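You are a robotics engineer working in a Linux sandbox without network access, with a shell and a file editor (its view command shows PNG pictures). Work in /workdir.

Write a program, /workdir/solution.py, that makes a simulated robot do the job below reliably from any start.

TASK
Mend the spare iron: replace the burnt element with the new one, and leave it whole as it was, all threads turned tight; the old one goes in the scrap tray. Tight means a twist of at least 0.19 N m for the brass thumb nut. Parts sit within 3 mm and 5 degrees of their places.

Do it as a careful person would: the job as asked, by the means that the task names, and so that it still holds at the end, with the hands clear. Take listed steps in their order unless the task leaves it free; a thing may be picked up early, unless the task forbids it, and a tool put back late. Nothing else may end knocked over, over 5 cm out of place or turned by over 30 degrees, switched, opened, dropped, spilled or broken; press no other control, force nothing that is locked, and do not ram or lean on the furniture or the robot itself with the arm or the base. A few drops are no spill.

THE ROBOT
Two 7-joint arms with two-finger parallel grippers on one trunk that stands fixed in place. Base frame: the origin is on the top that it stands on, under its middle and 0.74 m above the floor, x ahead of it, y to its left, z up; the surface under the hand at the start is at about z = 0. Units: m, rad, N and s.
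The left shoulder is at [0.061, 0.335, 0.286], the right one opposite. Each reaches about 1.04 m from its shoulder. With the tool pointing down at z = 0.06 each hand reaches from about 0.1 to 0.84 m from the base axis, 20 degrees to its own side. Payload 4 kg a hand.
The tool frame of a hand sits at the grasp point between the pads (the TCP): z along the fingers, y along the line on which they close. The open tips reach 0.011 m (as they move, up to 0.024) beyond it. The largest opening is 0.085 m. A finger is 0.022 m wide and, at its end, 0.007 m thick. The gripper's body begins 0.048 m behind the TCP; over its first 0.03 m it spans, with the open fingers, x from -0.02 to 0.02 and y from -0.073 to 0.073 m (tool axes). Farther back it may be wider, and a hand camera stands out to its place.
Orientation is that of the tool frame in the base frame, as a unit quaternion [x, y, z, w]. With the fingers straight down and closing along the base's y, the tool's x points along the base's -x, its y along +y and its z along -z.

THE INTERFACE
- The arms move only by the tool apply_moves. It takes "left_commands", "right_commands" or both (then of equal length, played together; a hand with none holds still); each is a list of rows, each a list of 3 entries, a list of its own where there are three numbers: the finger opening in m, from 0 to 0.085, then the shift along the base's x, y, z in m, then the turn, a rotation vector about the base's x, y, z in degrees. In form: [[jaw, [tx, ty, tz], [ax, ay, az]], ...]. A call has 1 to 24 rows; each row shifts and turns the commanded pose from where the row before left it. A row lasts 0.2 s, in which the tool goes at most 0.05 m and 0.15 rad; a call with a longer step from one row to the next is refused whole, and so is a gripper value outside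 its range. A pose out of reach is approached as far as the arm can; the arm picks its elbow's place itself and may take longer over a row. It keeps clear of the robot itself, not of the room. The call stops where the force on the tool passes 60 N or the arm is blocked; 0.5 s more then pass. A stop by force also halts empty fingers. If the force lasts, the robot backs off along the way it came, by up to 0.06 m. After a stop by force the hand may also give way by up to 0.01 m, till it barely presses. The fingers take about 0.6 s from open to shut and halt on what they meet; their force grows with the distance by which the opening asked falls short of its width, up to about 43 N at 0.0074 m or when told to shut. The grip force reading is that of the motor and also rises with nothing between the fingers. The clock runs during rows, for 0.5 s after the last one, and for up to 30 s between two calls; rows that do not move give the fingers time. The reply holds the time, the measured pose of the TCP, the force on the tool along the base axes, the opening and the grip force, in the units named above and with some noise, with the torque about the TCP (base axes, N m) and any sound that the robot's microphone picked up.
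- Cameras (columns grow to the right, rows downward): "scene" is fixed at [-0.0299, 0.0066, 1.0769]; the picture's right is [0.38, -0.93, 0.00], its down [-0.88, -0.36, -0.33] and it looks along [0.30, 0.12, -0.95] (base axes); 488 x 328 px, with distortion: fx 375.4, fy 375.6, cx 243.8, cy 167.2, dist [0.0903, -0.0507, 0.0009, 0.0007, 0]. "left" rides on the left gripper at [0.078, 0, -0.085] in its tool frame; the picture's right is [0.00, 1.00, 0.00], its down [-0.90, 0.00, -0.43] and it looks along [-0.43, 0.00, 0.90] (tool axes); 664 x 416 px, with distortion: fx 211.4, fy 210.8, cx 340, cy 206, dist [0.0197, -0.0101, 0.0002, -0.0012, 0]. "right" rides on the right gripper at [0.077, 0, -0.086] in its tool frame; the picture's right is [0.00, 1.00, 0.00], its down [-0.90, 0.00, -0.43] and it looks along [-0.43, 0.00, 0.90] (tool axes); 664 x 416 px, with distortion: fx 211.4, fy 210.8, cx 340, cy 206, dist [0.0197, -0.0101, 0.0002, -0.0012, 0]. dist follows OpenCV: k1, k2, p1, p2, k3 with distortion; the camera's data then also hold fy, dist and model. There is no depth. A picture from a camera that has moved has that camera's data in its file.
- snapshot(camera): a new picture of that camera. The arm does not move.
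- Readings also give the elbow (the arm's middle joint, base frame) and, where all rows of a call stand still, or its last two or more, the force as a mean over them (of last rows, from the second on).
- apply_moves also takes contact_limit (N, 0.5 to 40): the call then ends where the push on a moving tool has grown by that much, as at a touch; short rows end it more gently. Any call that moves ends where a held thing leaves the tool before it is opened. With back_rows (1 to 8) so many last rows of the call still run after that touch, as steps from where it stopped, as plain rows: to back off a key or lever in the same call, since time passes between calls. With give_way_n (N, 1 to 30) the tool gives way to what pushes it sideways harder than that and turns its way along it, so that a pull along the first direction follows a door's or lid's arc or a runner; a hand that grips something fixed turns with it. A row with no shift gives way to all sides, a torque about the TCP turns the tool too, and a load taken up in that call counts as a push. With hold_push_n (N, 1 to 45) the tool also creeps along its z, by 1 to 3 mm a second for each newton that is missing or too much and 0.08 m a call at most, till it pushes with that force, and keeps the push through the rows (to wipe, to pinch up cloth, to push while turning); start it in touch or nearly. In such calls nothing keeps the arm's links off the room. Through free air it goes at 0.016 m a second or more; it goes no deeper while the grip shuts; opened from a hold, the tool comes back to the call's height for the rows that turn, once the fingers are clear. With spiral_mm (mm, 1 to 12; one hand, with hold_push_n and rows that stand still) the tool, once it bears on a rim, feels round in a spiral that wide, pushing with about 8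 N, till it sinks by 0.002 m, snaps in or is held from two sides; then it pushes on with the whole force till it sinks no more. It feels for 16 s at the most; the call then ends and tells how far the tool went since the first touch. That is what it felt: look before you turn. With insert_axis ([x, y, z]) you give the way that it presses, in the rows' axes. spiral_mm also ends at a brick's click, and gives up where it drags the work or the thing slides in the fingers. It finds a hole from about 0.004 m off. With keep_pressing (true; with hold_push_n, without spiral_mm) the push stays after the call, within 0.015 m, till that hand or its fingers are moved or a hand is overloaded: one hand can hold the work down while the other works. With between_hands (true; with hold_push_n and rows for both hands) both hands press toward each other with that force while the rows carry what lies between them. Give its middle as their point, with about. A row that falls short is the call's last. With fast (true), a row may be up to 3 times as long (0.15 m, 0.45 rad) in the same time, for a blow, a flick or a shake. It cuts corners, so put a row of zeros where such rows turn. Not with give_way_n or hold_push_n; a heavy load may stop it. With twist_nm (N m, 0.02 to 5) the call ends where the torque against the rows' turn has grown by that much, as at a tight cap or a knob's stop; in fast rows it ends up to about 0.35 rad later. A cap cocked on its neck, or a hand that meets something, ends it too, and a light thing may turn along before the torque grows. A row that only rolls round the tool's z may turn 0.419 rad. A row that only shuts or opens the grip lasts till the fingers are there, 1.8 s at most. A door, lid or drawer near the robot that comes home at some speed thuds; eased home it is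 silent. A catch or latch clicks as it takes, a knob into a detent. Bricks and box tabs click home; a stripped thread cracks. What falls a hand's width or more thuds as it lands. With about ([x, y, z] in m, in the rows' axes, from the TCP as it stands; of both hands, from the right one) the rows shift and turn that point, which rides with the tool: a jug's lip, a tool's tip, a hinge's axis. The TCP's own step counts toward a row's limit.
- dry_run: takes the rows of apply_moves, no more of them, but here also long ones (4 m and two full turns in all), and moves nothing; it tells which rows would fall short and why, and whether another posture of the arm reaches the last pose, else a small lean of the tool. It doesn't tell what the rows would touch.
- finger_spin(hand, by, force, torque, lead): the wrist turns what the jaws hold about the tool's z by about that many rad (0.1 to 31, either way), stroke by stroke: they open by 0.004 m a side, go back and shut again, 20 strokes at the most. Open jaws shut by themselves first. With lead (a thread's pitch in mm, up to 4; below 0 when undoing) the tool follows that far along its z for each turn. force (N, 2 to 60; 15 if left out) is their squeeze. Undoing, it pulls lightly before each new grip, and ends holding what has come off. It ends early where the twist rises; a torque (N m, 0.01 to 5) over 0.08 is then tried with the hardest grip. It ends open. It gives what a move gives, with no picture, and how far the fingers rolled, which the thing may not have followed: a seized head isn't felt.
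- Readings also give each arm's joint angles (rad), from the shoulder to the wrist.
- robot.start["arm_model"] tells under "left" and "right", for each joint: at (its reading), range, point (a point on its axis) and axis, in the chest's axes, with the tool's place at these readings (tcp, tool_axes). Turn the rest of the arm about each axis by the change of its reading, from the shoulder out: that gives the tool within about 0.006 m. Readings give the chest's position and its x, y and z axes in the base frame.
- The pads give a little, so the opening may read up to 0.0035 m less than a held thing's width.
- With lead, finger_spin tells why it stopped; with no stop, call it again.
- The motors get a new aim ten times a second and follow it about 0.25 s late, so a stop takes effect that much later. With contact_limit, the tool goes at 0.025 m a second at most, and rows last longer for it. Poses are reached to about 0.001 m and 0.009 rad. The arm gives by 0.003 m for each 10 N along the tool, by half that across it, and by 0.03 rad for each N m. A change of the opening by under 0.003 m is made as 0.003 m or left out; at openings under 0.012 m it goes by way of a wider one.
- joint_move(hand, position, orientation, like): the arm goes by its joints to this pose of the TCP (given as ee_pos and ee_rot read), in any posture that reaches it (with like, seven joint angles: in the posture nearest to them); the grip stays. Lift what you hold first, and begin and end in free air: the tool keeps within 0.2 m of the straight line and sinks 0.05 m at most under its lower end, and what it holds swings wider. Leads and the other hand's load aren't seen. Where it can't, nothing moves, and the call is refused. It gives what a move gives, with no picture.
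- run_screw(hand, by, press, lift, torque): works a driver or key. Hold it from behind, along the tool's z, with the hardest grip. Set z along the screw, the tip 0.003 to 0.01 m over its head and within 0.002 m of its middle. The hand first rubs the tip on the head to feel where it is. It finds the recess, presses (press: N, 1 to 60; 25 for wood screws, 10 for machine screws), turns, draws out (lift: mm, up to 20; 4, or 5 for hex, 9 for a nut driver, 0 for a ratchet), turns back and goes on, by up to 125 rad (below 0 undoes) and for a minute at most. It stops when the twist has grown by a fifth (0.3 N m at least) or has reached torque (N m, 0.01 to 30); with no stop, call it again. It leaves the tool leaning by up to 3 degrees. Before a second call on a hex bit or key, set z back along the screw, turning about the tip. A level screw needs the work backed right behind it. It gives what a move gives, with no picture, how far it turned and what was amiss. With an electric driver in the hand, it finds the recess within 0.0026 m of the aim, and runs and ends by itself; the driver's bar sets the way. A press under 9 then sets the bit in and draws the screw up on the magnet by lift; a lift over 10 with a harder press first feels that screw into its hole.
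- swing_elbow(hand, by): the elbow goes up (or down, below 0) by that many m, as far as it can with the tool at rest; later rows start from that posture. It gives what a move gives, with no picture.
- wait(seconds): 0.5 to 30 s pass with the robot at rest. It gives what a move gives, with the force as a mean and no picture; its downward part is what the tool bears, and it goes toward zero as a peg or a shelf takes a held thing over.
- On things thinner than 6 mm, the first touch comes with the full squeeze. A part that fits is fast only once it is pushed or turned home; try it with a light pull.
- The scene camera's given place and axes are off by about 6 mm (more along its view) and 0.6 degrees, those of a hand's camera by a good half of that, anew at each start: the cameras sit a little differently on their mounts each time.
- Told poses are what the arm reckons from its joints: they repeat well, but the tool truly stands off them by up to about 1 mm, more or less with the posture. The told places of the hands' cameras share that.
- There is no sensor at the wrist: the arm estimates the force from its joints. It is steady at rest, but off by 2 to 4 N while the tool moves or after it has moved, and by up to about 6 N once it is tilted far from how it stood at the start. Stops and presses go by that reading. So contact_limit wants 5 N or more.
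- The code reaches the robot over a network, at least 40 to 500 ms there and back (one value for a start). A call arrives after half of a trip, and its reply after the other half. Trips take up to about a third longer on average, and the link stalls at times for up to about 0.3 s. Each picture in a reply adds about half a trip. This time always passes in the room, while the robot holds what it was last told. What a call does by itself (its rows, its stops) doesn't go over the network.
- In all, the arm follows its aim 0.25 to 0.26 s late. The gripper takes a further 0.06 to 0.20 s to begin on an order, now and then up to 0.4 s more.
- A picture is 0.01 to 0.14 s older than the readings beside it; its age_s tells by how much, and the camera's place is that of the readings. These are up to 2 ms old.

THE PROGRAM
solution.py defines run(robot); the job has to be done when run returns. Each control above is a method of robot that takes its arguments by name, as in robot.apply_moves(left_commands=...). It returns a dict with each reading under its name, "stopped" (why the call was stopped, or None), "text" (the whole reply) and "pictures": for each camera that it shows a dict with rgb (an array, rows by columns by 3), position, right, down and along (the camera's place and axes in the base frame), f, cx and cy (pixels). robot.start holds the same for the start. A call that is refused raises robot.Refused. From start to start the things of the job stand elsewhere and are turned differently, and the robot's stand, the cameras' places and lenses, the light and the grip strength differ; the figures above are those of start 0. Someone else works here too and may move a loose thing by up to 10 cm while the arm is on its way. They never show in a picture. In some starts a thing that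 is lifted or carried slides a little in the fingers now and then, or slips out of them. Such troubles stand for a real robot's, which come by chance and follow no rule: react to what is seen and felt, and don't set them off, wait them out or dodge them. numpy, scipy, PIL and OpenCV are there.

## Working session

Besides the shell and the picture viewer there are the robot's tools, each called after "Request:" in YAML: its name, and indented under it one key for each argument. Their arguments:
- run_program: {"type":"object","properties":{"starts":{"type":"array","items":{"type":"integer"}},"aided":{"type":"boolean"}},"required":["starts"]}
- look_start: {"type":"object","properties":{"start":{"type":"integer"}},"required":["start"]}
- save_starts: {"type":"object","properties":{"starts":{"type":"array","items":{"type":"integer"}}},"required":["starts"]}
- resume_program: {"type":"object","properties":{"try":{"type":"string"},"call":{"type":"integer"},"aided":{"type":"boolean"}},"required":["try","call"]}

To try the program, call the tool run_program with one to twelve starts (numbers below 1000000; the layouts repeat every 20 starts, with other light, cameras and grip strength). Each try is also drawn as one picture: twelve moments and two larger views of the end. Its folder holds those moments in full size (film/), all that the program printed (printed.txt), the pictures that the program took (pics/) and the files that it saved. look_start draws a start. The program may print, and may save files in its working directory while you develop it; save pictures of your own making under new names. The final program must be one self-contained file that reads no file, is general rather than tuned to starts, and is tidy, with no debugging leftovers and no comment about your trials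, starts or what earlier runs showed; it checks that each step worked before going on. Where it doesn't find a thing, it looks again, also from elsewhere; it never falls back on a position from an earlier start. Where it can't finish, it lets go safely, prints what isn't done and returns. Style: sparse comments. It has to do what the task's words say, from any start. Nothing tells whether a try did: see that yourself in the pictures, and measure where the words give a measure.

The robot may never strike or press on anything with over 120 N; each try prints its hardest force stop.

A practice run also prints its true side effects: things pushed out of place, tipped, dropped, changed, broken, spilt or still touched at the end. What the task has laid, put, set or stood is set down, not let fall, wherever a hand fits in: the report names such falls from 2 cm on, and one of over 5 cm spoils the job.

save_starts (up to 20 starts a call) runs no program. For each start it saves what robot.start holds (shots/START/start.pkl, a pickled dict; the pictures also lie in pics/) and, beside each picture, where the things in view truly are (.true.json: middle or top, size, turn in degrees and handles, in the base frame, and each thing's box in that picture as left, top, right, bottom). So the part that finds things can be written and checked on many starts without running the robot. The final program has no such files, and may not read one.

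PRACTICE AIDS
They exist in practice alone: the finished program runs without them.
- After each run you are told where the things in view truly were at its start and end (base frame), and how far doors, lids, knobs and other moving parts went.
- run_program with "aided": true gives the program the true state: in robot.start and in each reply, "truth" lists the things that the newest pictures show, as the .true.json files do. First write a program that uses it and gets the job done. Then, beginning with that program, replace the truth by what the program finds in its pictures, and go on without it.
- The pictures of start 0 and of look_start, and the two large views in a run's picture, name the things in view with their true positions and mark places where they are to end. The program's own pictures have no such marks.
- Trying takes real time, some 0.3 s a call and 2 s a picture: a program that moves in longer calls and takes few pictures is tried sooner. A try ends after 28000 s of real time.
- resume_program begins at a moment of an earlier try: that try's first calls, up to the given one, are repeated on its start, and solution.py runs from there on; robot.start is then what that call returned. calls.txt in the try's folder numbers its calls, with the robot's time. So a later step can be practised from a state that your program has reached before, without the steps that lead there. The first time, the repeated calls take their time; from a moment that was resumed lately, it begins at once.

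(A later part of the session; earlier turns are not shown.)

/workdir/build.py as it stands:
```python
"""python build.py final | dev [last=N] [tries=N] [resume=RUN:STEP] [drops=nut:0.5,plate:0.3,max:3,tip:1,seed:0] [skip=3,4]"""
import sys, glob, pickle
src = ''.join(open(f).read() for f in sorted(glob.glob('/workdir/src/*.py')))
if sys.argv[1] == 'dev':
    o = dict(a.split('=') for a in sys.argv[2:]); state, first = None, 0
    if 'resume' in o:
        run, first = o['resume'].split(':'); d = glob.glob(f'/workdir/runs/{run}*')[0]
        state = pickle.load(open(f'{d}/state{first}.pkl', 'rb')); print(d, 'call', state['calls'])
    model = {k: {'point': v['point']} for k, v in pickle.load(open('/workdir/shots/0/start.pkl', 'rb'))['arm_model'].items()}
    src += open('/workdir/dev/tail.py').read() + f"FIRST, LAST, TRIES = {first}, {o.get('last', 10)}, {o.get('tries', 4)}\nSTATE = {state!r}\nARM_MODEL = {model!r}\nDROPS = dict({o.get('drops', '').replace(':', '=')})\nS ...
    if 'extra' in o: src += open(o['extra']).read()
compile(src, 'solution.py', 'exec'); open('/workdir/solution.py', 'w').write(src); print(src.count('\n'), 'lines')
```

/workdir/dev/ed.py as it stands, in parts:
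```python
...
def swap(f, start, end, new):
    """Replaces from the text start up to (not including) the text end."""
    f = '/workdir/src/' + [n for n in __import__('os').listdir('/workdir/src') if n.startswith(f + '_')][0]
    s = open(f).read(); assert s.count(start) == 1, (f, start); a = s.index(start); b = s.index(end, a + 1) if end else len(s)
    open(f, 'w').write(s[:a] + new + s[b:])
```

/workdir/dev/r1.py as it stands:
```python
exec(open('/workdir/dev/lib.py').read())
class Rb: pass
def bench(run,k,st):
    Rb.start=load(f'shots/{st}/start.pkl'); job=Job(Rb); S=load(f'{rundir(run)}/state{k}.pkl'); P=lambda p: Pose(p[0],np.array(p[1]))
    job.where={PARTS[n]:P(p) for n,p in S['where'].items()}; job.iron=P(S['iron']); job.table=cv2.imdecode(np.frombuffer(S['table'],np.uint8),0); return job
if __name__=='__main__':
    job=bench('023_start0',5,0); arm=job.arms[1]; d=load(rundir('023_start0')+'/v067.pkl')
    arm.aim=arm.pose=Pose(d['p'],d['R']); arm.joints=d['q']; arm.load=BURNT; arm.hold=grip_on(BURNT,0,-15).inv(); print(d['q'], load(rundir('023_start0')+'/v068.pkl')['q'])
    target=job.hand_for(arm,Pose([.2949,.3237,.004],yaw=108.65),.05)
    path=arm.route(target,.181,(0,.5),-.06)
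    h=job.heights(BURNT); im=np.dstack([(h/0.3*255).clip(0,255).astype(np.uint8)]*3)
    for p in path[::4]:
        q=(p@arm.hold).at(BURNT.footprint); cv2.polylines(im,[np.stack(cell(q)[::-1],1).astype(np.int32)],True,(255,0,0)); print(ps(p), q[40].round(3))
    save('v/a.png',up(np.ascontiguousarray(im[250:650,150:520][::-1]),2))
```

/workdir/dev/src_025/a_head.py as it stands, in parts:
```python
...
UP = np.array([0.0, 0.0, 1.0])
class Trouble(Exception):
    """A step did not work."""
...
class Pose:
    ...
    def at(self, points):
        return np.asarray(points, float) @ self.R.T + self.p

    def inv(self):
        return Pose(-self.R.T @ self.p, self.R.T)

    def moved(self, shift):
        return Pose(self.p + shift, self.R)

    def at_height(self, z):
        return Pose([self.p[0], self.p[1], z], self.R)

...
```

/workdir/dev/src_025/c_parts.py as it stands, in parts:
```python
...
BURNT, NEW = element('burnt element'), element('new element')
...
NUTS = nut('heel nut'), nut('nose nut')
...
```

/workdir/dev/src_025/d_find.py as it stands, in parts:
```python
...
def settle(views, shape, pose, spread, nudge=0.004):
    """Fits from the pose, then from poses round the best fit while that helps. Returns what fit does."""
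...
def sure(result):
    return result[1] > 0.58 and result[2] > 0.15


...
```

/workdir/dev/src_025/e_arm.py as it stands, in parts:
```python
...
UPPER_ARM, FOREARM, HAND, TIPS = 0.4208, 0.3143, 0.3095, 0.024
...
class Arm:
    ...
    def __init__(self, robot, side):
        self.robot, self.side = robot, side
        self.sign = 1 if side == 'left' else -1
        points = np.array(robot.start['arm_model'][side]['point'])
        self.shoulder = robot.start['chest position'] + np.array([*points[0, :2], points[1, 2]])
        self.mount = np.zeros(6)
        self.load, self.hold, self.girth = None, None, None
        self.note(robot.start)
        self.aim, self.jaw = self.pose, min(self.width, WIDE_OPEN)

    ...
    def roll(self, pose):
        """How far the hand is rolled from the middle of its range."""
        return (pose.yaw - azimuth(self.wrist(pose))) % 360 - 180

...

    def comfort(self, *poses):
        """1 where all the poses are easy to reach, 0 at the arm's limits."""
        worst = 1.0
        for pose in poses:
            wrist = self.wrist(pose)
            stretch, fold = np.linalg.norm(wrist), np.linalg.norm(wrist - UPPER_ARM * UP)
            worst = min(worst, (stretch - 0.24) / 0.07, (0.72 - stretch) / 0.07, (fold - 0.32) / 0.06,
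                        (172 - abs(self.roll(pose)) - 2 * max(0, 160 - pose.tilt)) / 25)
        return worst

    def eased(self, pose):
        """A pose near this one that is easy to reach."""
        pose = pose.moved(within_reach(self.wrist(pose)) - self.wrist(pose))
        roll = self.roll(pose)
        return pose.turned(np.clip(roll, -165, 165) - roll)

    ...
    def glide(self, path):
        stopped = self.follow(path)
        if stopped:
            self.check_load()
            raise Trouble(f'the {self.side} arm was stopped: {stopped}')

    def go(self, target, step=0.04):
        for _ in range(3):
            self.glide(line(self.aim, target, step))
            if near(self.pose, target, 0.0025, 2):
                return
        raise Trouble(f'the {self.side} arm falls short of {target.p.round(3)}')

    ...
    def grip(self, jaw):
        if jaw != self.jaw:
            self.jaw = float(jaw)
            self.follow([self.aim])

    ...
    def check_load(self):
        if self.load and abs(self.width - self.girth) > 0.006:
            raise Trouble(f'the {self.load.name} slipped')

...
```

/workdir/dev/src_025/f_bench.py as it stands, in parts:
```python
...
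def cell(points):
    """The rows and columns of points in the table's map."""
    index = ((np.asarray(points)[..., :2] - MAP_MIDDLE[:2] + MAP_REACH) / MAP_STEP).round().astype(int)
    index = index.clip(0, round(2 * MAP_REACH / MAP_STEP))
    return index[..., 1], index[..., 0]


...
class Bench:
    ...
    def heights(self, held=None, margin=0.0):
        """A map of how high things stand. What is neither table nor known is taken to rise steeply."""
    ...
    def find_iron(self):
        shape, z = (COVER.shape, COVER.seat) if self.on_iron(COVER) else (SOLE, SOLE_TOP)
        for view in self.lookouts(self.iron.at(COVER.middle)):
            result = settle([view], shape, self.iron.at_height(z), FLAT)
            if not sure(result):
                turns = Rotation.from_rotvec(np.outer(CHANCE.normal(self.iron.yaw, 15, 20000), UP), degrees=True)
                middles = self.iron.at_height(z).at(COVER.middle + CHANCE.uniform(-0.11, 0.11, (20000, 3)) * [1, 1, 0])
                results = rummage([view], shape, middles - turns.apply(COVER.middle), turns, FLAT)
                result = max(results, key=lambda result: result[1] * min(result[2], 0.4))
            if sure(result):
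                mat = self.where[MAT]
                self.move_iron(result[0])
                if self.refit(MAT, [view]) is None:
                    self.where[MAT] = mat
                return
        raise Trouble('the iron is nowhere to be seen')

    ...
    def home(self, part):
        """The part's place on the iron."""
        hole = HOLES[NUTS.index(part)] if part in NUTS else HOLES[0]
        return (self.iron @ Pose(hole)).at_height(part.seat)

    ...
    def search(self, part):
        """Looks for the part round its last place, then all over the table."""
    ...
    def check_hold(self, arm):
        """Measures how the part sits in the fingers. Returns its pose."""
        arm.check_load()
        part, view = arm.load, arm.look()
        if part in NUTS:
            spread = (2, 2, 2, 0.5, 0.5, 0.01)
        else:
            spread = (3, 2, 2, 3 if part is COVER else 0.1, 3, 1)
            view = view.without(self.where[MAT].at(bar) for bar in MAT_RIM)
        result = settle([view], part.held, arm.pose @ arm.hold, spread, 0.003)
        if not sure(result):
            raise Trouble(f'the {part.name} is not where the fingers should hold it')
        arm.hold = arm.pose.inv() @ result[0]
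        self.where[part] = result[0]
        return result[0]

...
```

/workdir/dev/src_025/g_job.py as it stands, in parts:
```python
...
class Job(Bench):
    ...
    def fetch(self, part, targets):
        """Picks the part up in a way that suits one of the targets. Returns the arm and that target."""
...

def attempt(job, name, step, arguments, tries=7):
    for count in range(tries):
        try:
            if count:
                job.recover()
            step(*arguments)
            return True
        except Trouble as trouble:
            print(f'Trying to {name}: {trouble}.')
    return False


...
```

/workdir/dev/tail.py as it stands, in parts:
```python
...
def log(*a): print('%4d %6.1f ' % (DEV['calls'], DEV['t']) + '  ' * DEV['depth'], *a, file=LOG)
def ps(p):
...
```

View /workdir/v/a.png

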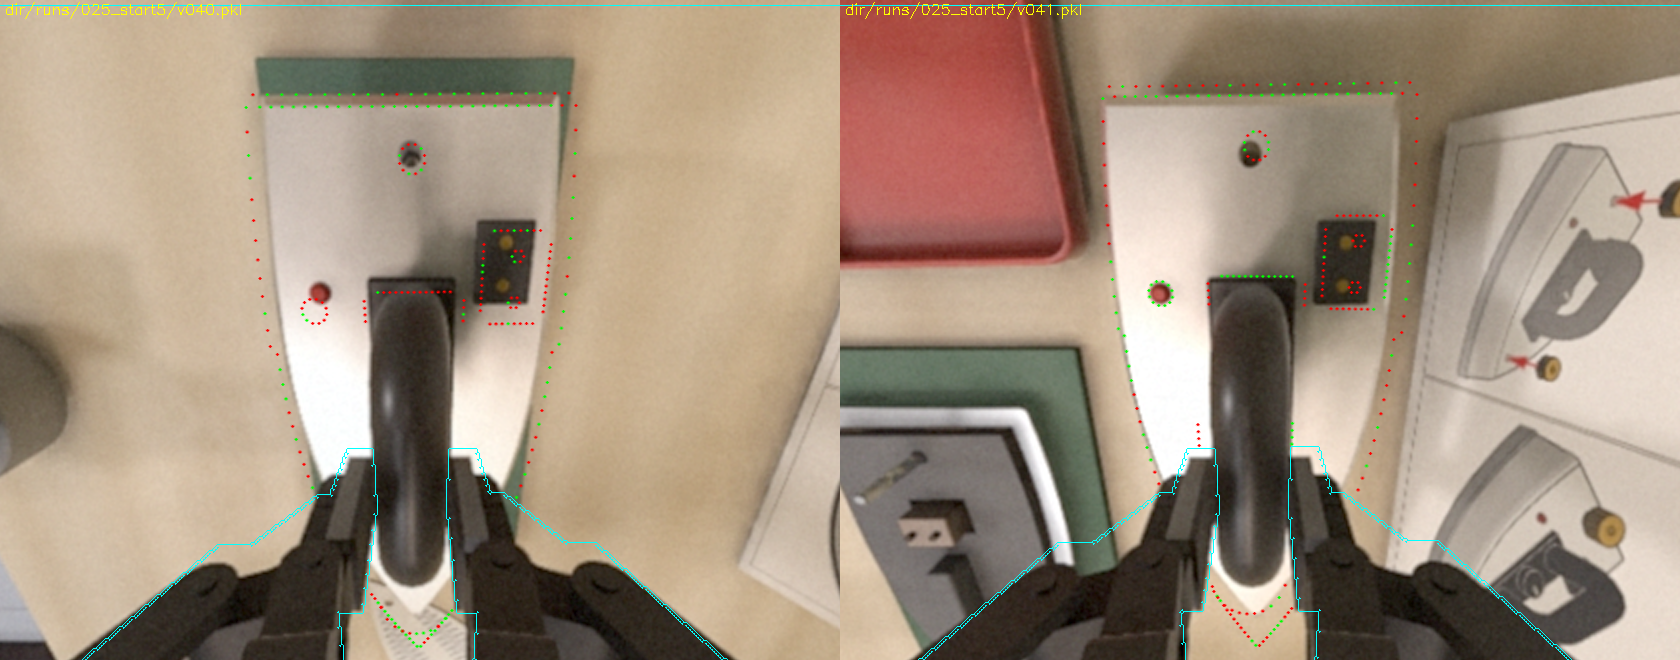

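```bash
cd /workdir && cat > dev/s2.py <<'EOF'
"""slides seen by check_hold"""
import sys,glob,re,numpy as np
for f in sorted(sum([glob.glob(f'/workdir/runs/{r}*/log.txt') for r in sys.argv[1:]],[])):
    held=False; out=[]; t0=0
    for l in open(f):
        w=l.split()
        if len(w)<3: continue
        if w[2]=='lift' : held=True; t0=float(w[1])
        if w[2] in('release',) or '=====' in l or 'TROUBLE' in l or w[2]=='spin': held=False if w[2]!='TROUBLE' else held
        if 'left the tool' in l or 'slipped' in l: out.append('%s OUT+%.0fs'%(w[0],float(w[1])-t0)); held=False
        m=re.search(r'settle \[(.*?)\] (.*?) \(.* d \[(.*?)\] \[(.*?)\] met ([\d.]+)',l)
        if m and held and m[2] not in('sole','scrap tray'):
            d=np.array(m[3].split(),float); a=np.array(m[4].split(),float)
            if np.linalg.norm(d)>3 or np.linalg.norm(a)>3: out.append('%s %s +%.0fs d%s a%s m%s'%(m[1],m[2],float(w[1])-t0,d.round(0),a.round(0),m[5]))
    if out: print(f.split('/')[3],' | '.join(out))
EOF
python dev/s2.py 023 024 025 | cut -c1-700
```

```text
023_start0 v70 burnt element +43s d[ 2. -3. -1.] a[-0.  1.  4.] m0.48 | v71 burnt element +47s d[ 2. -3. -1.] a[-0.  1.  4.] m0.48
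023_start11 v129 nose nut +3s d[-0.  1.  1.] a[ 0. -0. -3.] m0.83
023_start2 v52 nose nut +4s d[ 1. -0.  0.] a[-0. -0. -3.] m0.85
023_start7 v29 heel nut +14s d[ 0.  0. -0.] a[-0.  0.  6.] m0.84 | v56 cover held +7s d[ 2. -1. -7.] a[-0. -1.  0.] m0.92 | 310 OUT+5s | 310 OUT+5s | v93 pressure plate +16s d[-0. -2.  3.] a[-0.  1.  0.] m0.69 | v109 heel nut +20s d[-0.  0. -0.] a[-0. -0. -3.] m0.90
023_start9 v65 pressure plate +17s d[-1.  0. 14.] a[ 0. -0.  0.] m0.66
024_start10 v70 pressure plate +13s d[ 1.  0. -5.] a[-0. -1. -0.] m0.91
024_start12 v75 pressure plate +25s d[  2.   1. -11.] a[-0. -6.  0.] m0.95
024_start13 v82 pressure plate +10s d[ 1.  0. -9.] a[ 0. -2. -0.] m0.88 | 337 OUT+23s
024_start14 81 OUT+3s | 81 OUT+3s | 218 OUT+6s | 218 OUT+6s
025_start14 v46 pressure plate +8s d[ 0. -0. -7.] a[ 0. -1.  0.] m0.89 | v53 burnt element +15s d[-0.  1.  2.] a[-0.  4. -0.] m0.75
025_start17 v39 cover held +3s d[ 2.  0. -6.] a[-0. -1.  0.] m0.93
025_start18 v40 cover held +8s d[-0. -0. -4.] a[-0. -0.  0.] m0.89 | v51 burnt element +3s d[ -2.  -0. -14.] a[-0.  0.  0.] m0.95
025_start3 156 OUT+2s | 156 OUT+2s | 255 OUT+3s | 255 OUT+3s | v66 burnt element +3s d[-0.  1. -5.] a[-0. -2. -0.] m0.84
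025_start4 v40 cover held +7s d[ 0. -0. -6.] a[ 0. -1. -0.] m0.91
025_start5 v41 cover held +10s d[ 0.  4. -8.] a[ 3. -2. -0.] m0.48 | v61 burnt element +12s d[-0.  0.  2.] a[-0.  3. -0.] m0.90
025_start8 v46 pressure plate +8s d[ 0.  1. -8.] a[ 0. -2. -0.] m0.90
```

```bash
cd /workdir && python - <<'EOF'
import sys; sys.path.insert(0,'dev'); from ed import *
swap('f', "        result = settle([view], part.held, arm.pose @ arm.hold, spread, 0.003)", "        if not sure(result):\n            raise Trouble(f'the {part.name} is not where the fingers", """        result = None, 0, 0
        for slide in np.array([0, 1, 2, 3, -1]) * (0.003 if part in NUTS else 0.007):
            if result[1] < 0.72:
                other = settle([view], part.held, (arm.pose @ arm.hold).moved(-slide * UP), spread, 0.003)
                result = other if other[1] > result[1] + 0.03 else result
""")
swap('e', "    def comfort(self, *poses):", "    def eased(", '''    def comfort(self, *poses):
        """1 where all the poses are easy to reach, 0 at the arm's limits. An arm that has balked grows warier."""
        worst, other = np.inf, np.array([0.02, -2 * self.shoulder[1]])
        for pose in poses:
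            wrist = self.wrist(pose)
            stretch, fold = np.linalg.norm(wrist), np.linalg.norm(wrist - UPPER_ARM * UP)
            nearest = wrist[:2] * np.clip(other @ wrist[:2] / (wrist[:2] @ wrist[:2]), 0, 1)
            worst = min(worst, (stretch - 0.24) / 0.07, (0.72 - stretch) / 0.07, (fold - 0.32) / 0.06,
                        (np.linalg.norm(other - nearest) - 0.11) / 0.05,
                        (172 - abs(self.roll(pose)) - 2 * max(0, 160 - pose.tilt)) / 25)
        return min(1.0, worst - 0.25 * min(self.balks, 2))

''')
sub('e', "        self.load, self.hold, self.girth = None, None, None\n", "        self.load, self.hold, self.girth = None, None, None\n        self.balks = 0\n")
sub('e', "            self.check_load()\n            raise Trouble(f'the {self.side} arm was stopped: {stopped}')", "            self.check_load()\n            self.balks += 1\n            raise Trouble(f'the {self.side} arm was stopped: {stopped}')")
sub('e', "        raise Trouble(f'the {self.side} arm falls short", "        self.balks += 1\n        raise Trouble(f'the {self.side} arm falls short")
sub('g', "def attempt(job, name, step, arguments, tries=7):\n", "def attempt(job, name, step, arguments, tries=7):\n    for arm in job.arms:\n        arm.balks = 0\n")
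EOF
cat > dev/f4.py <<'EOF'
exec(open('/workdir/dev/r1.py').read().split("if __name__")[0])
import time
rng=np.random.default_rng(0); runs={}
for d in sorted(glob.glob('runs/02[345]*')):
    if os.path.exists(d+'/state6.pkl'): runs[int(d.split('start')[1])]=d[5:]
print(sorted(runs)); N=int(sys.argv[1]); tally={}
for st,run in sorted(runs.items()):
    for case in range(N):
        job=bench(run,6,st); job.busy=job.arms[0]; part=NEW; h=job.heights(part,0.01); p0=job.where[part]
        if case:
            for _ in range(100):
                a=rng.uniform(0,7); p=Pose(p0.at(part.middle)+rng.uniform(.05,.1)*np.array([np.cos(a),np.sin(a),0]),yaw=p0.yaw+rng.uniform(-30,30))@Pose(-part.middle)
                if h[cell(p.at(part.spots))].max()<.001: job.where[part]=p.at_height(0); break
        trail=[ps(job.where[part])]
        def take(arm,part,grip): arm.load,arm.hold,arm.girth=part,grip.inv(),.022; job.busy=arm; trail.append('%s y%.0f t%.0f c%.2f'%(arm.side,grip.yaw,180-grip.tilt,arm.comfort(job.where[part]@grip))); return True
        def set_down(a,t): job.where[part]=t; a.load=None; trail.append(ps(t))
        job.take,job.lift,job.set_down=take,lambda a:0,set_down; t=time.time()
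        try: arm,target=job.fetch(part,[job.home(part)]); c=arm.comfort(target@arm.hold.inv()); trail.append('end c%.2f'%c)
        except Trouble as e: trail.append('TROUBLE %s'%e); c=-1
        tally[len(trail)//2]=tally.get(len(trail)//2,0)+1
        if len(trail)>3 or c<.2: print(st,case,' | '.join(trail[:7]+trail[7:][-1:]),'%.1fs'%(time.time()-t))
print(tally)
EOF
time python dev/f4.py 8 | cut -c1-260
```

```text
[0, 1, 2, 3, 4, 5, 6, 7, 8, 9, 10, 11, 12, 13, 14, 15, 16, 17, 18]
2 1 (210.2 -422.9 0.0 y-148.61 t0.00) | right y-90 t20 c0.51 | (228.9 -328.0 0.0 y-90.04 t0.00) | left y180 t10 c0.79 | end c1.00 0.2s
{1: 151, 2: 1}
real	0m3.433s
user	0m3.452s
sys	0m0.148s
```

```bash
cd /workdir && python build.py dev tries=7 drops=nut:0.25,plate:0.45,cover:0.45,burnt:0.35,new:0.45,max:3
```

```text
1797 lines
```

Request:
run_program:
  starts: [8,7,11,19,0,2,9,10,15,5,13,3]
  aided: true

```text
start 8: the program ran to its end; ended at 686 s after 297 calls; force stops 0; side effects: none; picture: runs/026_start8/film.png
truly, at the start (base frame, m): new element middle [0.273, -0.459, 0.012], turned -43.0 degrees; iron cover middle [0.23, -0.128, 0.072], turned -90.0 degrees; brass thumb nut middle [0.23, -0.027, 0.064], turned -90.0 degrees; brass thumb nut middle [0.23, -0.208, 0.064], turned -90.0 degrees; scrap tray top [0.233, 0.227, 0.004], turned -85.0 degrees; iron leaflet middle [0.574, -0.13, 0.133], turned -90.0 degrees; soleplate middle [0.23, -0.128, 0.038], turned -90.0 degrees; rubber service mat middle [0.23, -0.13, 0.005], turned -90.0 degrees; scrap tray middle [0.233, 0.227, 0.014], turned -85.0 degrees
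truly, at the end (base frame, m): new element middle [0.273, -0.459, 0.012], turned -43.0 degrees; pressure plate middle [0.375, -0.261, 0.013], turned -90.0 degrees; iron cover middle [0.385, -0.003, 0.05], turned -90.0 degrees; brass thumb nut middle [0.279, -0.255, 0.016], turned 104.0 degrees; brass thumb nut middle [0.179, -0.255, 0.016], turned 105.0 degrees; burnt element middle [0.234, -0.003, 0.068], turned -78.0 degrees; scrap tray top [0.233, 0.227, 0.004], turned -85.0 degrees; striped t-shirt middle [0.168, -0.861, 0.032], its own corners (two of the hem, then the upper outer ends) [[0.089, -0.865, 0.001], [0.161, -0.857, 0.001], [0.218, -0.959, 0.001], [0.114, -0.784, 0.001]], the middle of its top edge [0.252, -0.883, 0.005], 20% lying open; scrap tray middle [0.233, 0.227, 0.014], turned -85.0 degrees
Trying to put the burnt element in the scrap tray: the burnt element slipped.
injected drop of burnt element (225.0 79.5 84.1 y-86.01 t0.31)
Trying to put the burnt element in the scrap tray: the burnt element slipped.
Trying to put the burnt element in the scrap tray: the burnt element is nowhere to be seen.
Trying to put the burnt element in the scrap tray: the burnt element is nowhere to be seen.
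step 5 FAILED t 682.2 calls 296
Not done: put the burnt element in the scrap tray; fit the new element; fit the pressure plate; fit the cover; screw the heel nut on tight; screw the nose nut on tight

start 7: the program ran to its end; ended at 1437 s after 736 calls; force stops 0; side effects: none; picture: runs/026_start7/film.png
truly, at the start (base frame, m): new element middle [0.306, -0.262, 0.012], turned -12.0 degrees; iron cover middle [0.23, 0.022, 0.072], turned -90.0 degrees; brass thumb nut middle [0.23, 0.123, 0.064], turned -90.0 degrees; brass thumb nut middle [0.23, -0.058, 0.064], turned -90.0 degrees; scrap tray top [0.252, 0.375, 0.004], turned -107.0 degrees; iron leaflet middle [0.568, -0.008, 0.133], turned -91.0 degrees; scrap tray middle [0.252, 0.375, 0.014], turned -107.0 degrees; rubber service mat middle [0.23, 0.02, 0.005], turned -90.0 degrees; soleplate middle [0.23, 0.022, 0.038], turned -90.0 degrees
truly, at the end (base frame, m): iron cover middle [0.228, 0.02, 0.072], turned -91.0 degrees; brass thumb nut middle [0.23, 0.122, 0.064], turned 137.0 degrees; brass thumb nut middle [0.227, -0.059, 0.064], turned -152.0 degrees; burnt element middle [0.251, 0.376, 0.016], turned 74.0 degrees; rubber service mat middle [0.23, 0.02, 0.005], turned -90.0 degrees; soleplate middle [0.228, 0.021, 0.038], turned -91.0 degrees; iron leaflet middle [0.568, -0.008, 0.133], turned -91.0 degrees; scrap tray middle [0.252, 0.375, 0.014], turned -107.0 degrees
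injected drop of heel nut (246.0 45.2 149.6 y-43.94 t0.17)
Trying to take the heel nut off: the heel nut slipped.
Trying to take the heel nut off: the right arm was stopped: it fell short.
injected drop of cover (229.7 122.2 82.3 y-90.65 t0.16)
Trying to take the cover off: the cover slipped.
injected drop of pressure plate (375.2 -13.2 33.4 y-90.08 t0.26)
Trying to fit the pressure plate: the pressure plate slipped.
step 10 ok t 1435.0 calls 734
The iron is mended.

start 11: the program ran to its end; ended at 1016 s after 590 calls; force stops 0; side effects: none; picture: runs/026_start11/film.png
truly, at the start (base frame, m): new element middle [0.26, -0.255, 0.012], turned -108.0 degrees; iron cover middle [0.23, 0.072, 0.072], turned -90.0 degrees; brass thumb nut middle [0.23, 0.173, 0.064], turned -90.0 degrees; brass thumb nut middle [0.23, -0.008, 0.064], turned -90.0 degrees; scrap tray top [0.277, 0.432, 0.004], turned -74.0 degrees; iron leaflet middle [0.573, 0.081, 0.133], turned -92.0 degrees; soleplate middle [0.23, 0.072, 0.038], turned -90.0 degrees; rubber service mat middle [0.23, 0.07, 0.005], turned -90.0 degrees; scrap tray middle [0.277, 0.432, 0.014], turned -74.0 degrees
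truly, at the end (base frame, m): new element middle [0.23, 0.073, 0.033], turned -90.0 degrees; pressure plate middle [0.23, 0.074, 0.036], turned -90.0 degrees; iron cover middle [0.229, 0.072, 0.072], turned -90.0 degrees; brass thumb nut middle [0.23, 0.173, 0.064], turned 117.0 degrees; brass thumb nut middle [0.23, -0.008, 0.064], turned -179.0 degrees; burnt element middle [0.277, 0.433, 0.016], turned -74.0 degrees; scrap tray top [0.277, 0.432, 0.004], turned -74.0 degrees; rubber service mat middle [0.23, 0.07, 0.005], turned -90.0 degrees; soleplate middle [0.23, 0.071, 0.038], turned -90.0 degrees; scrap tray middle [0.277, 0.432, 0.014], turned -74.0 degrees; iron leaflet middle [0.573, 0.081, 0.133], turned -92.0 degrees
injected drop of new element (292.3 -163.1 86.7 y-108.37 t0.54)
Trying to fit the new element: the new element slipped.
injected drop of new element (240.9 -147.5 78.0 y-116.96 t0.54)
Trying to fit the new element: the new element slipped.
injected drop of new element (218.0 -51.4 151.7 y-90.14 t0.52)
Trying to fit the new element: the new element slipped.
step 10 ok t 1013.5 calls 588
The iron is mended.

start 19: the program ran to its end; ended at 448 s after 254 calls; force stops 0; side effects: none; picture: runs/026_start19/film.png
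truly, at the start (base frame, m): new element middle [0.322, -0.356, 0.012], turned 17.0 degrees; iron cover middle [0.28, -0.028, 0.072], turned -90.0 degrees; brass thumb nut middle [0.28, 0.073, 0.064], turned -90.0 degrees; brass thumb nut middle [0.28, -0.108, 0.064], turned -90.0 degrees; scrap tray top [0.263, 0.325, 0.004], turned -99.0 degrees; iron leaflet middle [0.616, -0.015, 0.133], turned -87.0 degrees; scrap tray middle [0.263, 0.325, 0.014], turned -99.0 degrees; rubber service mat middle [0.28, -0.03, 0.005], turned -90.0 degrees; soleplate middle [0.28, -0.028, 0.038], turned -90.0 degrees
truly, at the end (base frame, m): new element middle [0.322, -0.356, 0.012], turned 17.0 degrees; pressure plate middle [0.425, -0.162, 0.013], turned -90.0 degrees; iron cover middle [0.432, 0.097, 0.05], turned -90.0 degrees; brass thumb nut middle [0.329, -0.156, 0.016], turned 105.0 degrees; brass thumb nut middle [0.229, -0.154, 0.016], turned 105.0 degrees; burnt element middle [0.312, 0.105, 0.046], turned -29.0 degrees; scrap tray top [0.263, 0.325, 0.004], turned -99.0 degrees; soleplate middle [0.278, -0.028, 0.038], turned -90.0 degrees; rubber service mat middle [0.279, -0.03, 0.005], turned -90.0 degrees; iron leaflet middle [0.616, -0.015, 0.133], turned -87.0 degrees; scrap tray middle [0.263, 0.325, 0.014], turned -99.0 degrees
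injected drop of burnt element (235.0 134.4 120.4 y-28.42 t0.25)
Trying to put the burnt element in the scrap tray: the burnt element slipped.
Trying to put the burnt element in the scrap tray: the right arm was stopped: it fell short.
Trying to put the burnt element in the scrap tray: the right arm was stopped: it fell short.
Trying to put the burnt element in the scrap tray: the right arm was stopped: it fell short.
step 5 FAILED t 436.8 calls 246
Not done: put the burnt element in the scrap tray; fit the new element; fit the pressure plate; fit the cover; screw the heel nut on tight; screw the nose nut on tight
Trying to take the hands away: the right arm was stopped: it fell short.

start 0: the program ran to its end; ended at 756 s after 364 calls; force stops 0; side effects: none; picture: runs/026_start0/film.png
truly, at the start (base frame, m): new element middle [0.344, -0.241, 0.012], turned -9.0 degrees; iron cover middle [0.28, 0.072, 0.072], turned -90.0 degrees; brass thumb nut middle [0.28, 0.173, 0.064], turned -90.0 degrees; brass thumb nut middle [0.28, -0.008, 0.064], turned -90.0 degrees; scrap tray top [0.261, 0.416, 0.004], turned -71.0 degrees; iron leaflet middle [0.615, 0.121, 0.133], turned -92.0 degrees; scrap tray middle [0.261, 0.416, 0.014], turned -71.0 degrees; rubber service mat middle [0.28, 0.07, 0.005], turned -90.0 degrees; soleplate middle [0.28, 0.072, 0.038], turned -90.0 degrees
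truly, at the end (base frame, m): new element middle [0.344, -0.241, 0.012], turned -9.0 degrees; iron cover middle [0.28, 0.072, 0.072], turned -90.0 degrees; brass thumb nut middle [0.431, -0.08, 0.007], turned 127.0 degrees; brass thumb nut middle [0.28, -0.008, 0.064], turned -90.0 degrees; scrap tray top [0.261, 0.416, 0.004], turned -71.0 degrees; rubber service mat middle [0.28, 0.07, 0.005], turned -90.0 degrees; soleplate middle [0.28, 0.072, 0.038], turned -90.0 degrees; iron leaflet middle [0.616, 0.124, 0.133], turned -91.0 degrees; scrap tray middle [0.261, 0.416, 0.014], turned -71.0 degrees
injected drop of heel nut (278.2 174.0 117.5 y21.32 t0.14)
Trying to take the heel nut off: the heel nut slipped.
injected drop of heel nut (292.0 116.6 150.2 y-27.07 t0.14)
Trying to take the heel nut off: the heel nut slipped.
injected drop of heel nut (503.2 -249.4 73.8 y43.51 t89.92)
Trying to take the heel nut off: the heel nut slipped.
Trying to take the heel nut off: the right arm was stopped: it fell short.
step 1 FAILED t 755.0 calls 363
Not done: take the heel nut off; take the nose nut off; take the cover off; take the pressure plate off; put the burnt element in the scrap tray; fit the new element; fit the pressure plate; fit the cover; screw the heel nut on tight; screw the nose nut on tight

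start 2: the program ran to its end; ended at 1064 s after 597 calls; force stops 0; side effects: none; picture: runs/026_start2/film.png
truly, at the start (base frame, m): new element middle [0.224, -0.479, 0.012], turned -149.0 degrees; iron cover middle [0.23, -0.128, 0.072], turned -90.0 degrees; brass thumb nut middle [0.23, -0.027, 0.064], turned -90.0 degrees; brass thumb nut middle [0.23, -0.208, 0.064], turned -90.0 degrees; scrap tray top [0.266, 0.213, 0.004], turned -104.0 degrees; iron leaflet middle [0.574, -0.162, 0.133], turned -90.0 degrees; soleplate middle [0.23, -0.128, 0.038], turned -90.0 degrees; rubber service mat middle [0.23, -0.13, 0.005], turned -90.0 degrees
truly, at the end (base frame, m): iron cover middle [0.228, -0.127, 0.072], turned -89.0 degrees; brass thumb nut middle [0.228, -0.025, 0.064], turned -128.0 degrees; brass thumb nut middle [0.23, -0.206, 0.064], turned -102.0 degrees; burnt element middle [0.266, 0.212, 0.016], turned -104.0 degrees; scrap tray top [0.266, 0.213, 0.004], turned -104.0 degrees; rubber service mat middle [0.229, -0.129, 0.005], turned -90.0 degrees; soleplate middle [0.229, -0.126, 0.038], turned -89.0 degrees; striped t-shirt middle [0.168, -0.861, 0.032], its own corners (two of the hem, then the upper outer ends) [[0.089, -0.865, 0.001], [0.161, -0.857, 0.001], [0.217, -0.959, 0.001], [0.113, -0.784, 0.001]], the middle of its top edge [0.252, -0.883, 0.005], 20% lying open; iron leaflet middle [0.574, -0.162, 0.133], turned -90.0 degrees
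injected drop of burnt element (247.9 84.9 85.4 y-92.39 t0.19)
Trying to put the burnt element in the scrap tray: the burnt element slipped.
injected drop of new element (315.5 -312.6 85.5 y-129.53 t0.15)
Trying to fit the new element: the new element slipped.
injected drop of pressure plate (252.4 -50.9 85.4 y-90.28 t0.24)
Trying to fit the pressure plate: the pressure plate slipped.
step 10 ok t 1061.5 calls 595
The iron is mended.

start 9: the program ran to its end; ended at 1268 s after 637 calls; force stops 0; side effects: none; picture: runs/026_start9/film.png
truly, at the start (base frame, m): new element middle [0.318, -0.365, 0.012], turned -45.0 degrees; iron cover middle [0.28, -0.078, 0.072], turned -90.0 degrees; brass thumb nut middle [0.28, 0.023, 0.064], turned -90.0 degrees; brass thumb nut middle [0.28, -0.158, 0.064], turned -90.0 degrees; scrap tray top [0.311, 0.262, 0.004], turned -82.0 degrees; iron leaflet middle [0.615, -0.101, 0.133], turned -87.0 degrees; scrap tray middle [0.311, 0.262, 0.014], turned -82.0 degrees; soleplate middle [0.28, -0.078, 0.038], turned -90.0 degrees; rubber service mat middle [0.28, -0.08, 0.005], turned -90.0 degrees
truly, at the end (base frame, m): iron cover middle [0.278, -0.078, 0.072], turned -90.0 degrees; brass thumb nut middle [0.278, 0.023, 0.064], turned -47.0 degrees; brass thumb nut middle [0.278, -0.158, 0.064], turned -118.0 degrees; burnt element middle [0.311, 0.263, 0.016], turned 98.0 degrees; scrap tray top [0.311, 0.262, 0.004], turned -82.0 degrees; rubber service mat middle [0.279, -0.08, 0.005], turned -90.0 degrees; soleplate middle [0.278, -0.078, 0.038], turned -90.0 degrees; striped t-shirt middle [0.218, -0.811, 0.032], its own corners (two of the hem, then the upper outer ends)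 [[0.139, -0.815, 0.001], [0.211, -0.807, 0.001], [0.268, -0.909, 0.001], [0.164, -0.734, 0.001]], the middle of its top edge [0.302, -0.833, 0.005], 20% lying open; iron leaflet middle [0.615, -0.101, 0.133], turned -87.0 degrees
injected drop of heel nut (348.0 -18.4 85.4 y-152.34 t0.34)
Trying to take the heel nut off: the heel nut slipped.
Trying to take the cover off: the cover slipped.
injected drop of cover (430.0 97.0 17.8 y-90.04 t0.18)
Trying to take the cover off: the cover slipped.
injected drop of pressure plate (390.4 -117.6 84.6 y-89.84 t0.21)
Trying to take the pressure plate off: the pressure plate slipped.
step 10 ok t 1265.0 calls 635
The iron is mended.

start 10: the program ran to its end; ended at 1532 s after 742 calls; force stops 0; side effects: none; picture: runs/026_start10/film.png
truly, at the start (base frame, m): new element middle [0.255, -0.323, 0.012], turned -143.0 degrees; iron cover middle [0.28, -0.028, 0.072], turned -90.0 degrees; brass thumb nut middle [0.28, 0.073, 0.064], turned -90.0 degrees; brass thumb nut middle [0.28, -0.108, 0.064], turned -90.0 degrees; scrap tray top [0.269, 0.326, 0.004], turned -96.0 degrees; iron leaflet middle [0.626, -0.024, 0.133], turned -89.0 degrees; scrap tray middle [0.269, 0.326, 0.014], turned -96.0 degrees; soleplate middle [0.28, -0.028, 0.038], turned -90.0 degrees; rubber service mat middle [0.28, -0.03, 0.005], turned -90.0 degrees
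truly, at the end (base frame, m): new element middle [0.277, -0.023, 0.033], turned -91.0 degrees; pressure plate middle [0.278, -0.024, 0.036], turned -91.0 degrees; iron cover middle [0.277, -0.026, 0.072], turned -91.0 degrees; brass thumb nut middle [0.279, 0.076, 0.064], turned 149.0 degrees; brass thumb nut middle [0.277, -0.105, 0.064], turned 12.0 degrees; burnt element middle [0.27, 0.327, 0.016], turned 84.0 degrees; scrap tray top [0.269, 0.326, 0.004], turned -96.0 degrees; rubber service mat middle [0.28, -0.029, 0.005], turned -90.0 degrees; soleplate middle [0.278, -0.026, 0.038], turned -91.0 degrees; iron leaflet middle [0.626, -0.024, 0.133], turned -89.0 degrees; scrap tray middle [0.269, 0.326, 0.014], turned -96.0 degrees
injected drop of nose nut (253.0 -130.2 149.5 y-147.37 t0.04)
Trying to take the nose nut off: the nose nut slipped.
injected drop of cover (278.9 78.6 53.0 y-89.51 t0.00)
Trying to take the cover off: the cover slipped.
injected drop of cover (430.7 200.7 84.9 y-90.06 t0.21)
Trying to take the cover off: the cover slipped.
Trying to take the pressure plate off: the pressure plate slipped.
step 10 ok t 1528.5 calls 740
The iron is mended.

start 15: the program ran to its end; ended at 659 s after 276 calls; force stops 0; side effects: none; picture: runs/026_start15/film.png
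truly, at the start (base frame, m): new element middle [0.3, -0.294, 0.012], turned -26.0 degrees; iron cover middle [0.28, -0.028, 0.072], turned -90.0 degrees; brass thumb nut middle [0.28, 0.073, 0.064], turned -90.0 degrees; brass thumb nut middle [0.28, -0.108, 0.064], turned -90.0 degrees; scrap tray top [0.318, 0.307, 0.004], turned -105.0 degrees; iron leaflet middle [0.62, -0.03, 0.133], turned -90.0 degrees; rubber service mat middle [0.28, -0.03, 0.005], turned -90.0 degrees; soleplate middle [0.28, -0.028, 0.038], turned -90.0 degrees; scrap tray middle [0.318, 0.307, 0.014], turned -105.0 degrees
truly, at the end (base frame, m): new element middle [0.3, -0.294, 0.012], turned -26.0 degrees; pressure plate middle [0.28, -0.028, 0.036], turned -90.0 degrees; iron cover middle [0.465, 0.029, 0.032], turned -89.0 degrees; brass thumb nut middle [0.329, -0.156, 0.016], turned 105.0 degrees; brass thumb nut middle [0.229, -0.155, 0.016], turned 104.0 degrees; burnt element middle [0.28, -0.028, 0.033], turned -90.0 degrees; scrap tray top [0.318, 0.307, 0.004], turned -105.0 degrees; striped t-shirt middle [0.218, -0.761, 0.032], its own corners (two of the hem, then the upper outer ends) [[0.139, -0.765, 0.001], [0.211, -0.757, 0.001], [0.268, -0.859, 0.001], [0.164, -0.684, 0.001]], the middle of its top edge [0.302, -0.783, 0.005], 20% lying open; scrap tray middle [0.318, 0.307, 0.014], turned -105.0 degrees
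injected drop of cover (332.4 113.4 85.9 y-89.50 t0.85)
Trying to take the cover off: the cover slipped.
Trying to take the cover off: the cover is nowhere to be seen.
Trying to take the cover off: the cover is nowhere to be seen.
Trying to take the cover off: the cover is nowhere to be seen.
step 3 FAILED t 654.5 calls 275
Not done: take the cover off; take the pressure plate off; put the burnt element in the scrap tray; fit the new element; fit the pressure plate; fit the cover; screw the heel nut on tight; screw the nose nut on tight

start 5: the program ran to its end; ended at 1842 s after 996 calls; force stops 0; side effects: none; picture: runs/026_start5/film.png
truly, at the start (base frame, m): new element middle [0.298, -0.265, 0.012], turned 122.0 degrees; iron cover middle [0.28, 0.022, 0.072], turned -90.0 degrees; brass thumb nut middle [0.28, 0.123, 0.064], turned -90.0 degrees; brass thumb nut middle [0.28, -0.058, 0.064], turned -90.0 degrees; scrap tray top [0.294, 0.345, 0.004], turned -89.0 degrees; iron leaflet middle [0.626, 0.058, 0.133], turned -89.0 degrees; rubber service mat middle [0.28, 0.02, 0.005], turned -90.0 degrees; soleplate middle [0.28, 0.022, 0.038], turned -90.0 degrees; scrap tray middle [0.294, 0.345, 0.014], turned -89.0 degrees
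truly, at the end (base frame, m): iron cover middle [0.278, 0.022, 0.072], turned -90.0 degrees; brass thumb nut middle [0.279, -0.058, 0.064], turned 13.0 degrees; burnt element middle [0.295, 0.345, 0.016], turned 91.0 degrees; scrap tray top [0.294, 0.345, 0.004], turned -89.0 degrees; rubber service mat middle [0.279, 0.02, 0.005], turned -90.0 degrees; soleplate middle [0.278, 0.022, 0.038], turned -90.0 degrees; striped t-shirt middle [0.218, -0.711, 0.032], its own corners (two of the hem, then the upper outer ends) [[0.139, -0.715, 0.001], [0.211, -0.707, 0.001], [0.268, -0.809, 0.001], [0.164, -0.634, 0.001]], the middle of its top edge [0.302, -0.733, 0.005], 20% lying open; iron leaflet middle [0.626, 0.058, 0.133], turned -89.0 degrees; scrap tray middle [0.294, 0.345, 0.014], turned -89.0 degrees
injected drop of nose nut (260.1 -77.7 85.3 y-132.35 t0.17)
Trying to take the nose nut off: the nose nut slipped.
injected drop of nose nut (294.7 -98.8 92.8 y-74.92 t179.94)
Trying to take the nose nut off: the nose nut slipped.
Trying to take the nose nut off: the nose nut could not be picked up.
Trying to take the pressure plate off: something lies where the pressure plate was to go.
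injected drop of pressure plate (506.6 481.9 17.9 y-89.18 t0.16)
Trying to take the pressure plate off: the pressure plate slipped.
Trying to put the burnt element in the scrap tray: the burnt element slipped.
step 10 ok t 1840.2 calls 994
The iron is mended.

start 13: the program ran to its end; ended at 1046 s after 609 calls; force stops 0; side effects: none; picture: runs/026_start13/film.png
truly, at the start (base frame, m): new element middle [0.309, -0.385, 0.012], turned -94.0 degrees; iron cover middle [0.28, -0.028, 0.072], turned -90.0 degrees; brass thumb nut middle [0.28, 0.073, 0.064], turned -90.0 degrees; brass thumb nut middle [0.28, -0.108, 0.064], turned -90.0 degrees; scrap tray top [0.309, 0.318, 0.004], turned -102.0 degrees; iron leaflet middle [0.626, 0.02, 0.133], turned -91.0 degrees; scrap tray middle [0.309, 0.318, 0.014], turned -102.0 degrees; soleplate middle [0.28, -0.028, 0.038], turned -90.0 degrees; rubber service mat middle [0.28, -0.03, 0.005], turned -90.0 degrees
truly, at the end (base frame, m): iron cover middle [0.279, -0.026, 0.072], turned -91.0 degrees; brass thumb nut middle [0.281, 0.075, 0.064], turned -140.0 degrees; brass thumb nut middle [0.279, -0.106, 0.064], turned 123.0 degrees; burnt element middle [0.306, 0.319, 0.016], turned 77.0 degrees; scrap tray top [0.306, 0.319, 0.004], turned -103.0 degrees; rubber service mat middle [0.28, -0.029, 0.005], turned -90.0 degrees; soleplate middle [0.28, -0.026, 0.038], turned -91.0 degrees; striped t-shirt middle [0.218, -0.761, 0.032], its own corners (two of the hem, then the upper outer ends) [[0.139, -0.765, 0.001], [0.211, -0.757, 0.001], [0.268, -0.859, 0.001], [0.164, -0.684, 0.001]], the middle of its top edge [0.302, -0.783, 0.005], 20% lying open; iron leaflet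 middle [0.626, 0.02, 0.133], turned -91.0 degrees
injected drop of nose nut (281.5 -106.6 149.9 y-108.23 t0.19)
Trying to take the nose nut off: the nose nut slipped.
injected drop of nose nut (281.5 -106.4 117.0 y-108.23 t0.10)
Trying to take the nose nut off: the nose nut slipped.
injected drop of cover (405.4 178.5 86.5 y-89.44 t0.24)
Trying to take the cover off: the cover slipped.
step 10 ok t 1044.1 calls 607
The iron is mended.

start 3: the program ran to its end; ended at 617 s after 298 calls; force stops 0; side effects: none; picture: runs/026_start3/film.png
truly, at the start (base frame, m): new element middle [0.276, -0.294, 0.012], turned -106.0 degrees; iron cover middle [0.28, 0.072, 0.072], turned -90.0 degrees; brass thumb nut middle [0.28, 0.173, 0.064], turned -90.0 degrees; brass thumb nut middle [0.28, -0.008, 0.064], turned -90.0 degrees; scrap tray top [0.286, 0.432, 0.004], turned -73.0 degrees; soleplate middle [0.28, 0.072, 0.038], turned -90.0 degrees; rubber service mat middle [0.28, 0.07, 0.005], turned -90.0 degrees; iron leaflet middle [0.618, 0.107, 0.133], turned -91.0 degrees; scrap tray middle [0.286, 0.432, 0.014], turned -73.0 degrees
truly, at the end (base frame, m): new element middle [0.276, -0.294, 0.012], turned -106.0 degrees; iron cover middle [0.28, 0.072, 0.072], turned -90.0 degrees; brass thumb nut middle [0.431, -0.08, 0.007], turned 118.0 degrees; brass thumb nut middle [0.28, -0.008, 0.064], turned -90.0 degrees; scrap tray top [0.286, 0.432, 0.004], turned -73.0 degrees; iron leaflet middle [0.618, 0.107, 0.133], turned -91.0 degrees; rubber service mat middle [0.28, 0.07, 0.005], turned -90.0 degrees; soleplate middle [0.28, 0.072, 0.038], turned -90.0 degrees; scrap tray middle [0.286, 0.432, 0.014], turned -73.0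 degrees
injected drop of heel nut (279.0 174.7 118.1 y21.56 t0.25)
Trying to take the heel nut off: the heel nut slipped.
injected drop of heel nut (279.8 165.1 150.5 y14.70 t0.27)
Trying to take the heel nut off: the heel nut slipped.
injected drop of heel nut (292.7 153.3 126.4 y81.65 t179.89)
Trying to take the heel nut off: the heel nut slipped.
Trying to take the heel nut off: the right arm was stopped: it fell short.
step 1 FAILED t 615.9 calls 297
Not done: take the heel nut off; take the nose nut off; take the cover off; take the pressure plate off; put the burnt element in the scrap tray; fit the new element; fit the pressure plate; fit the cover; screw the heel nut on tight; screw the nose nut on tight
```

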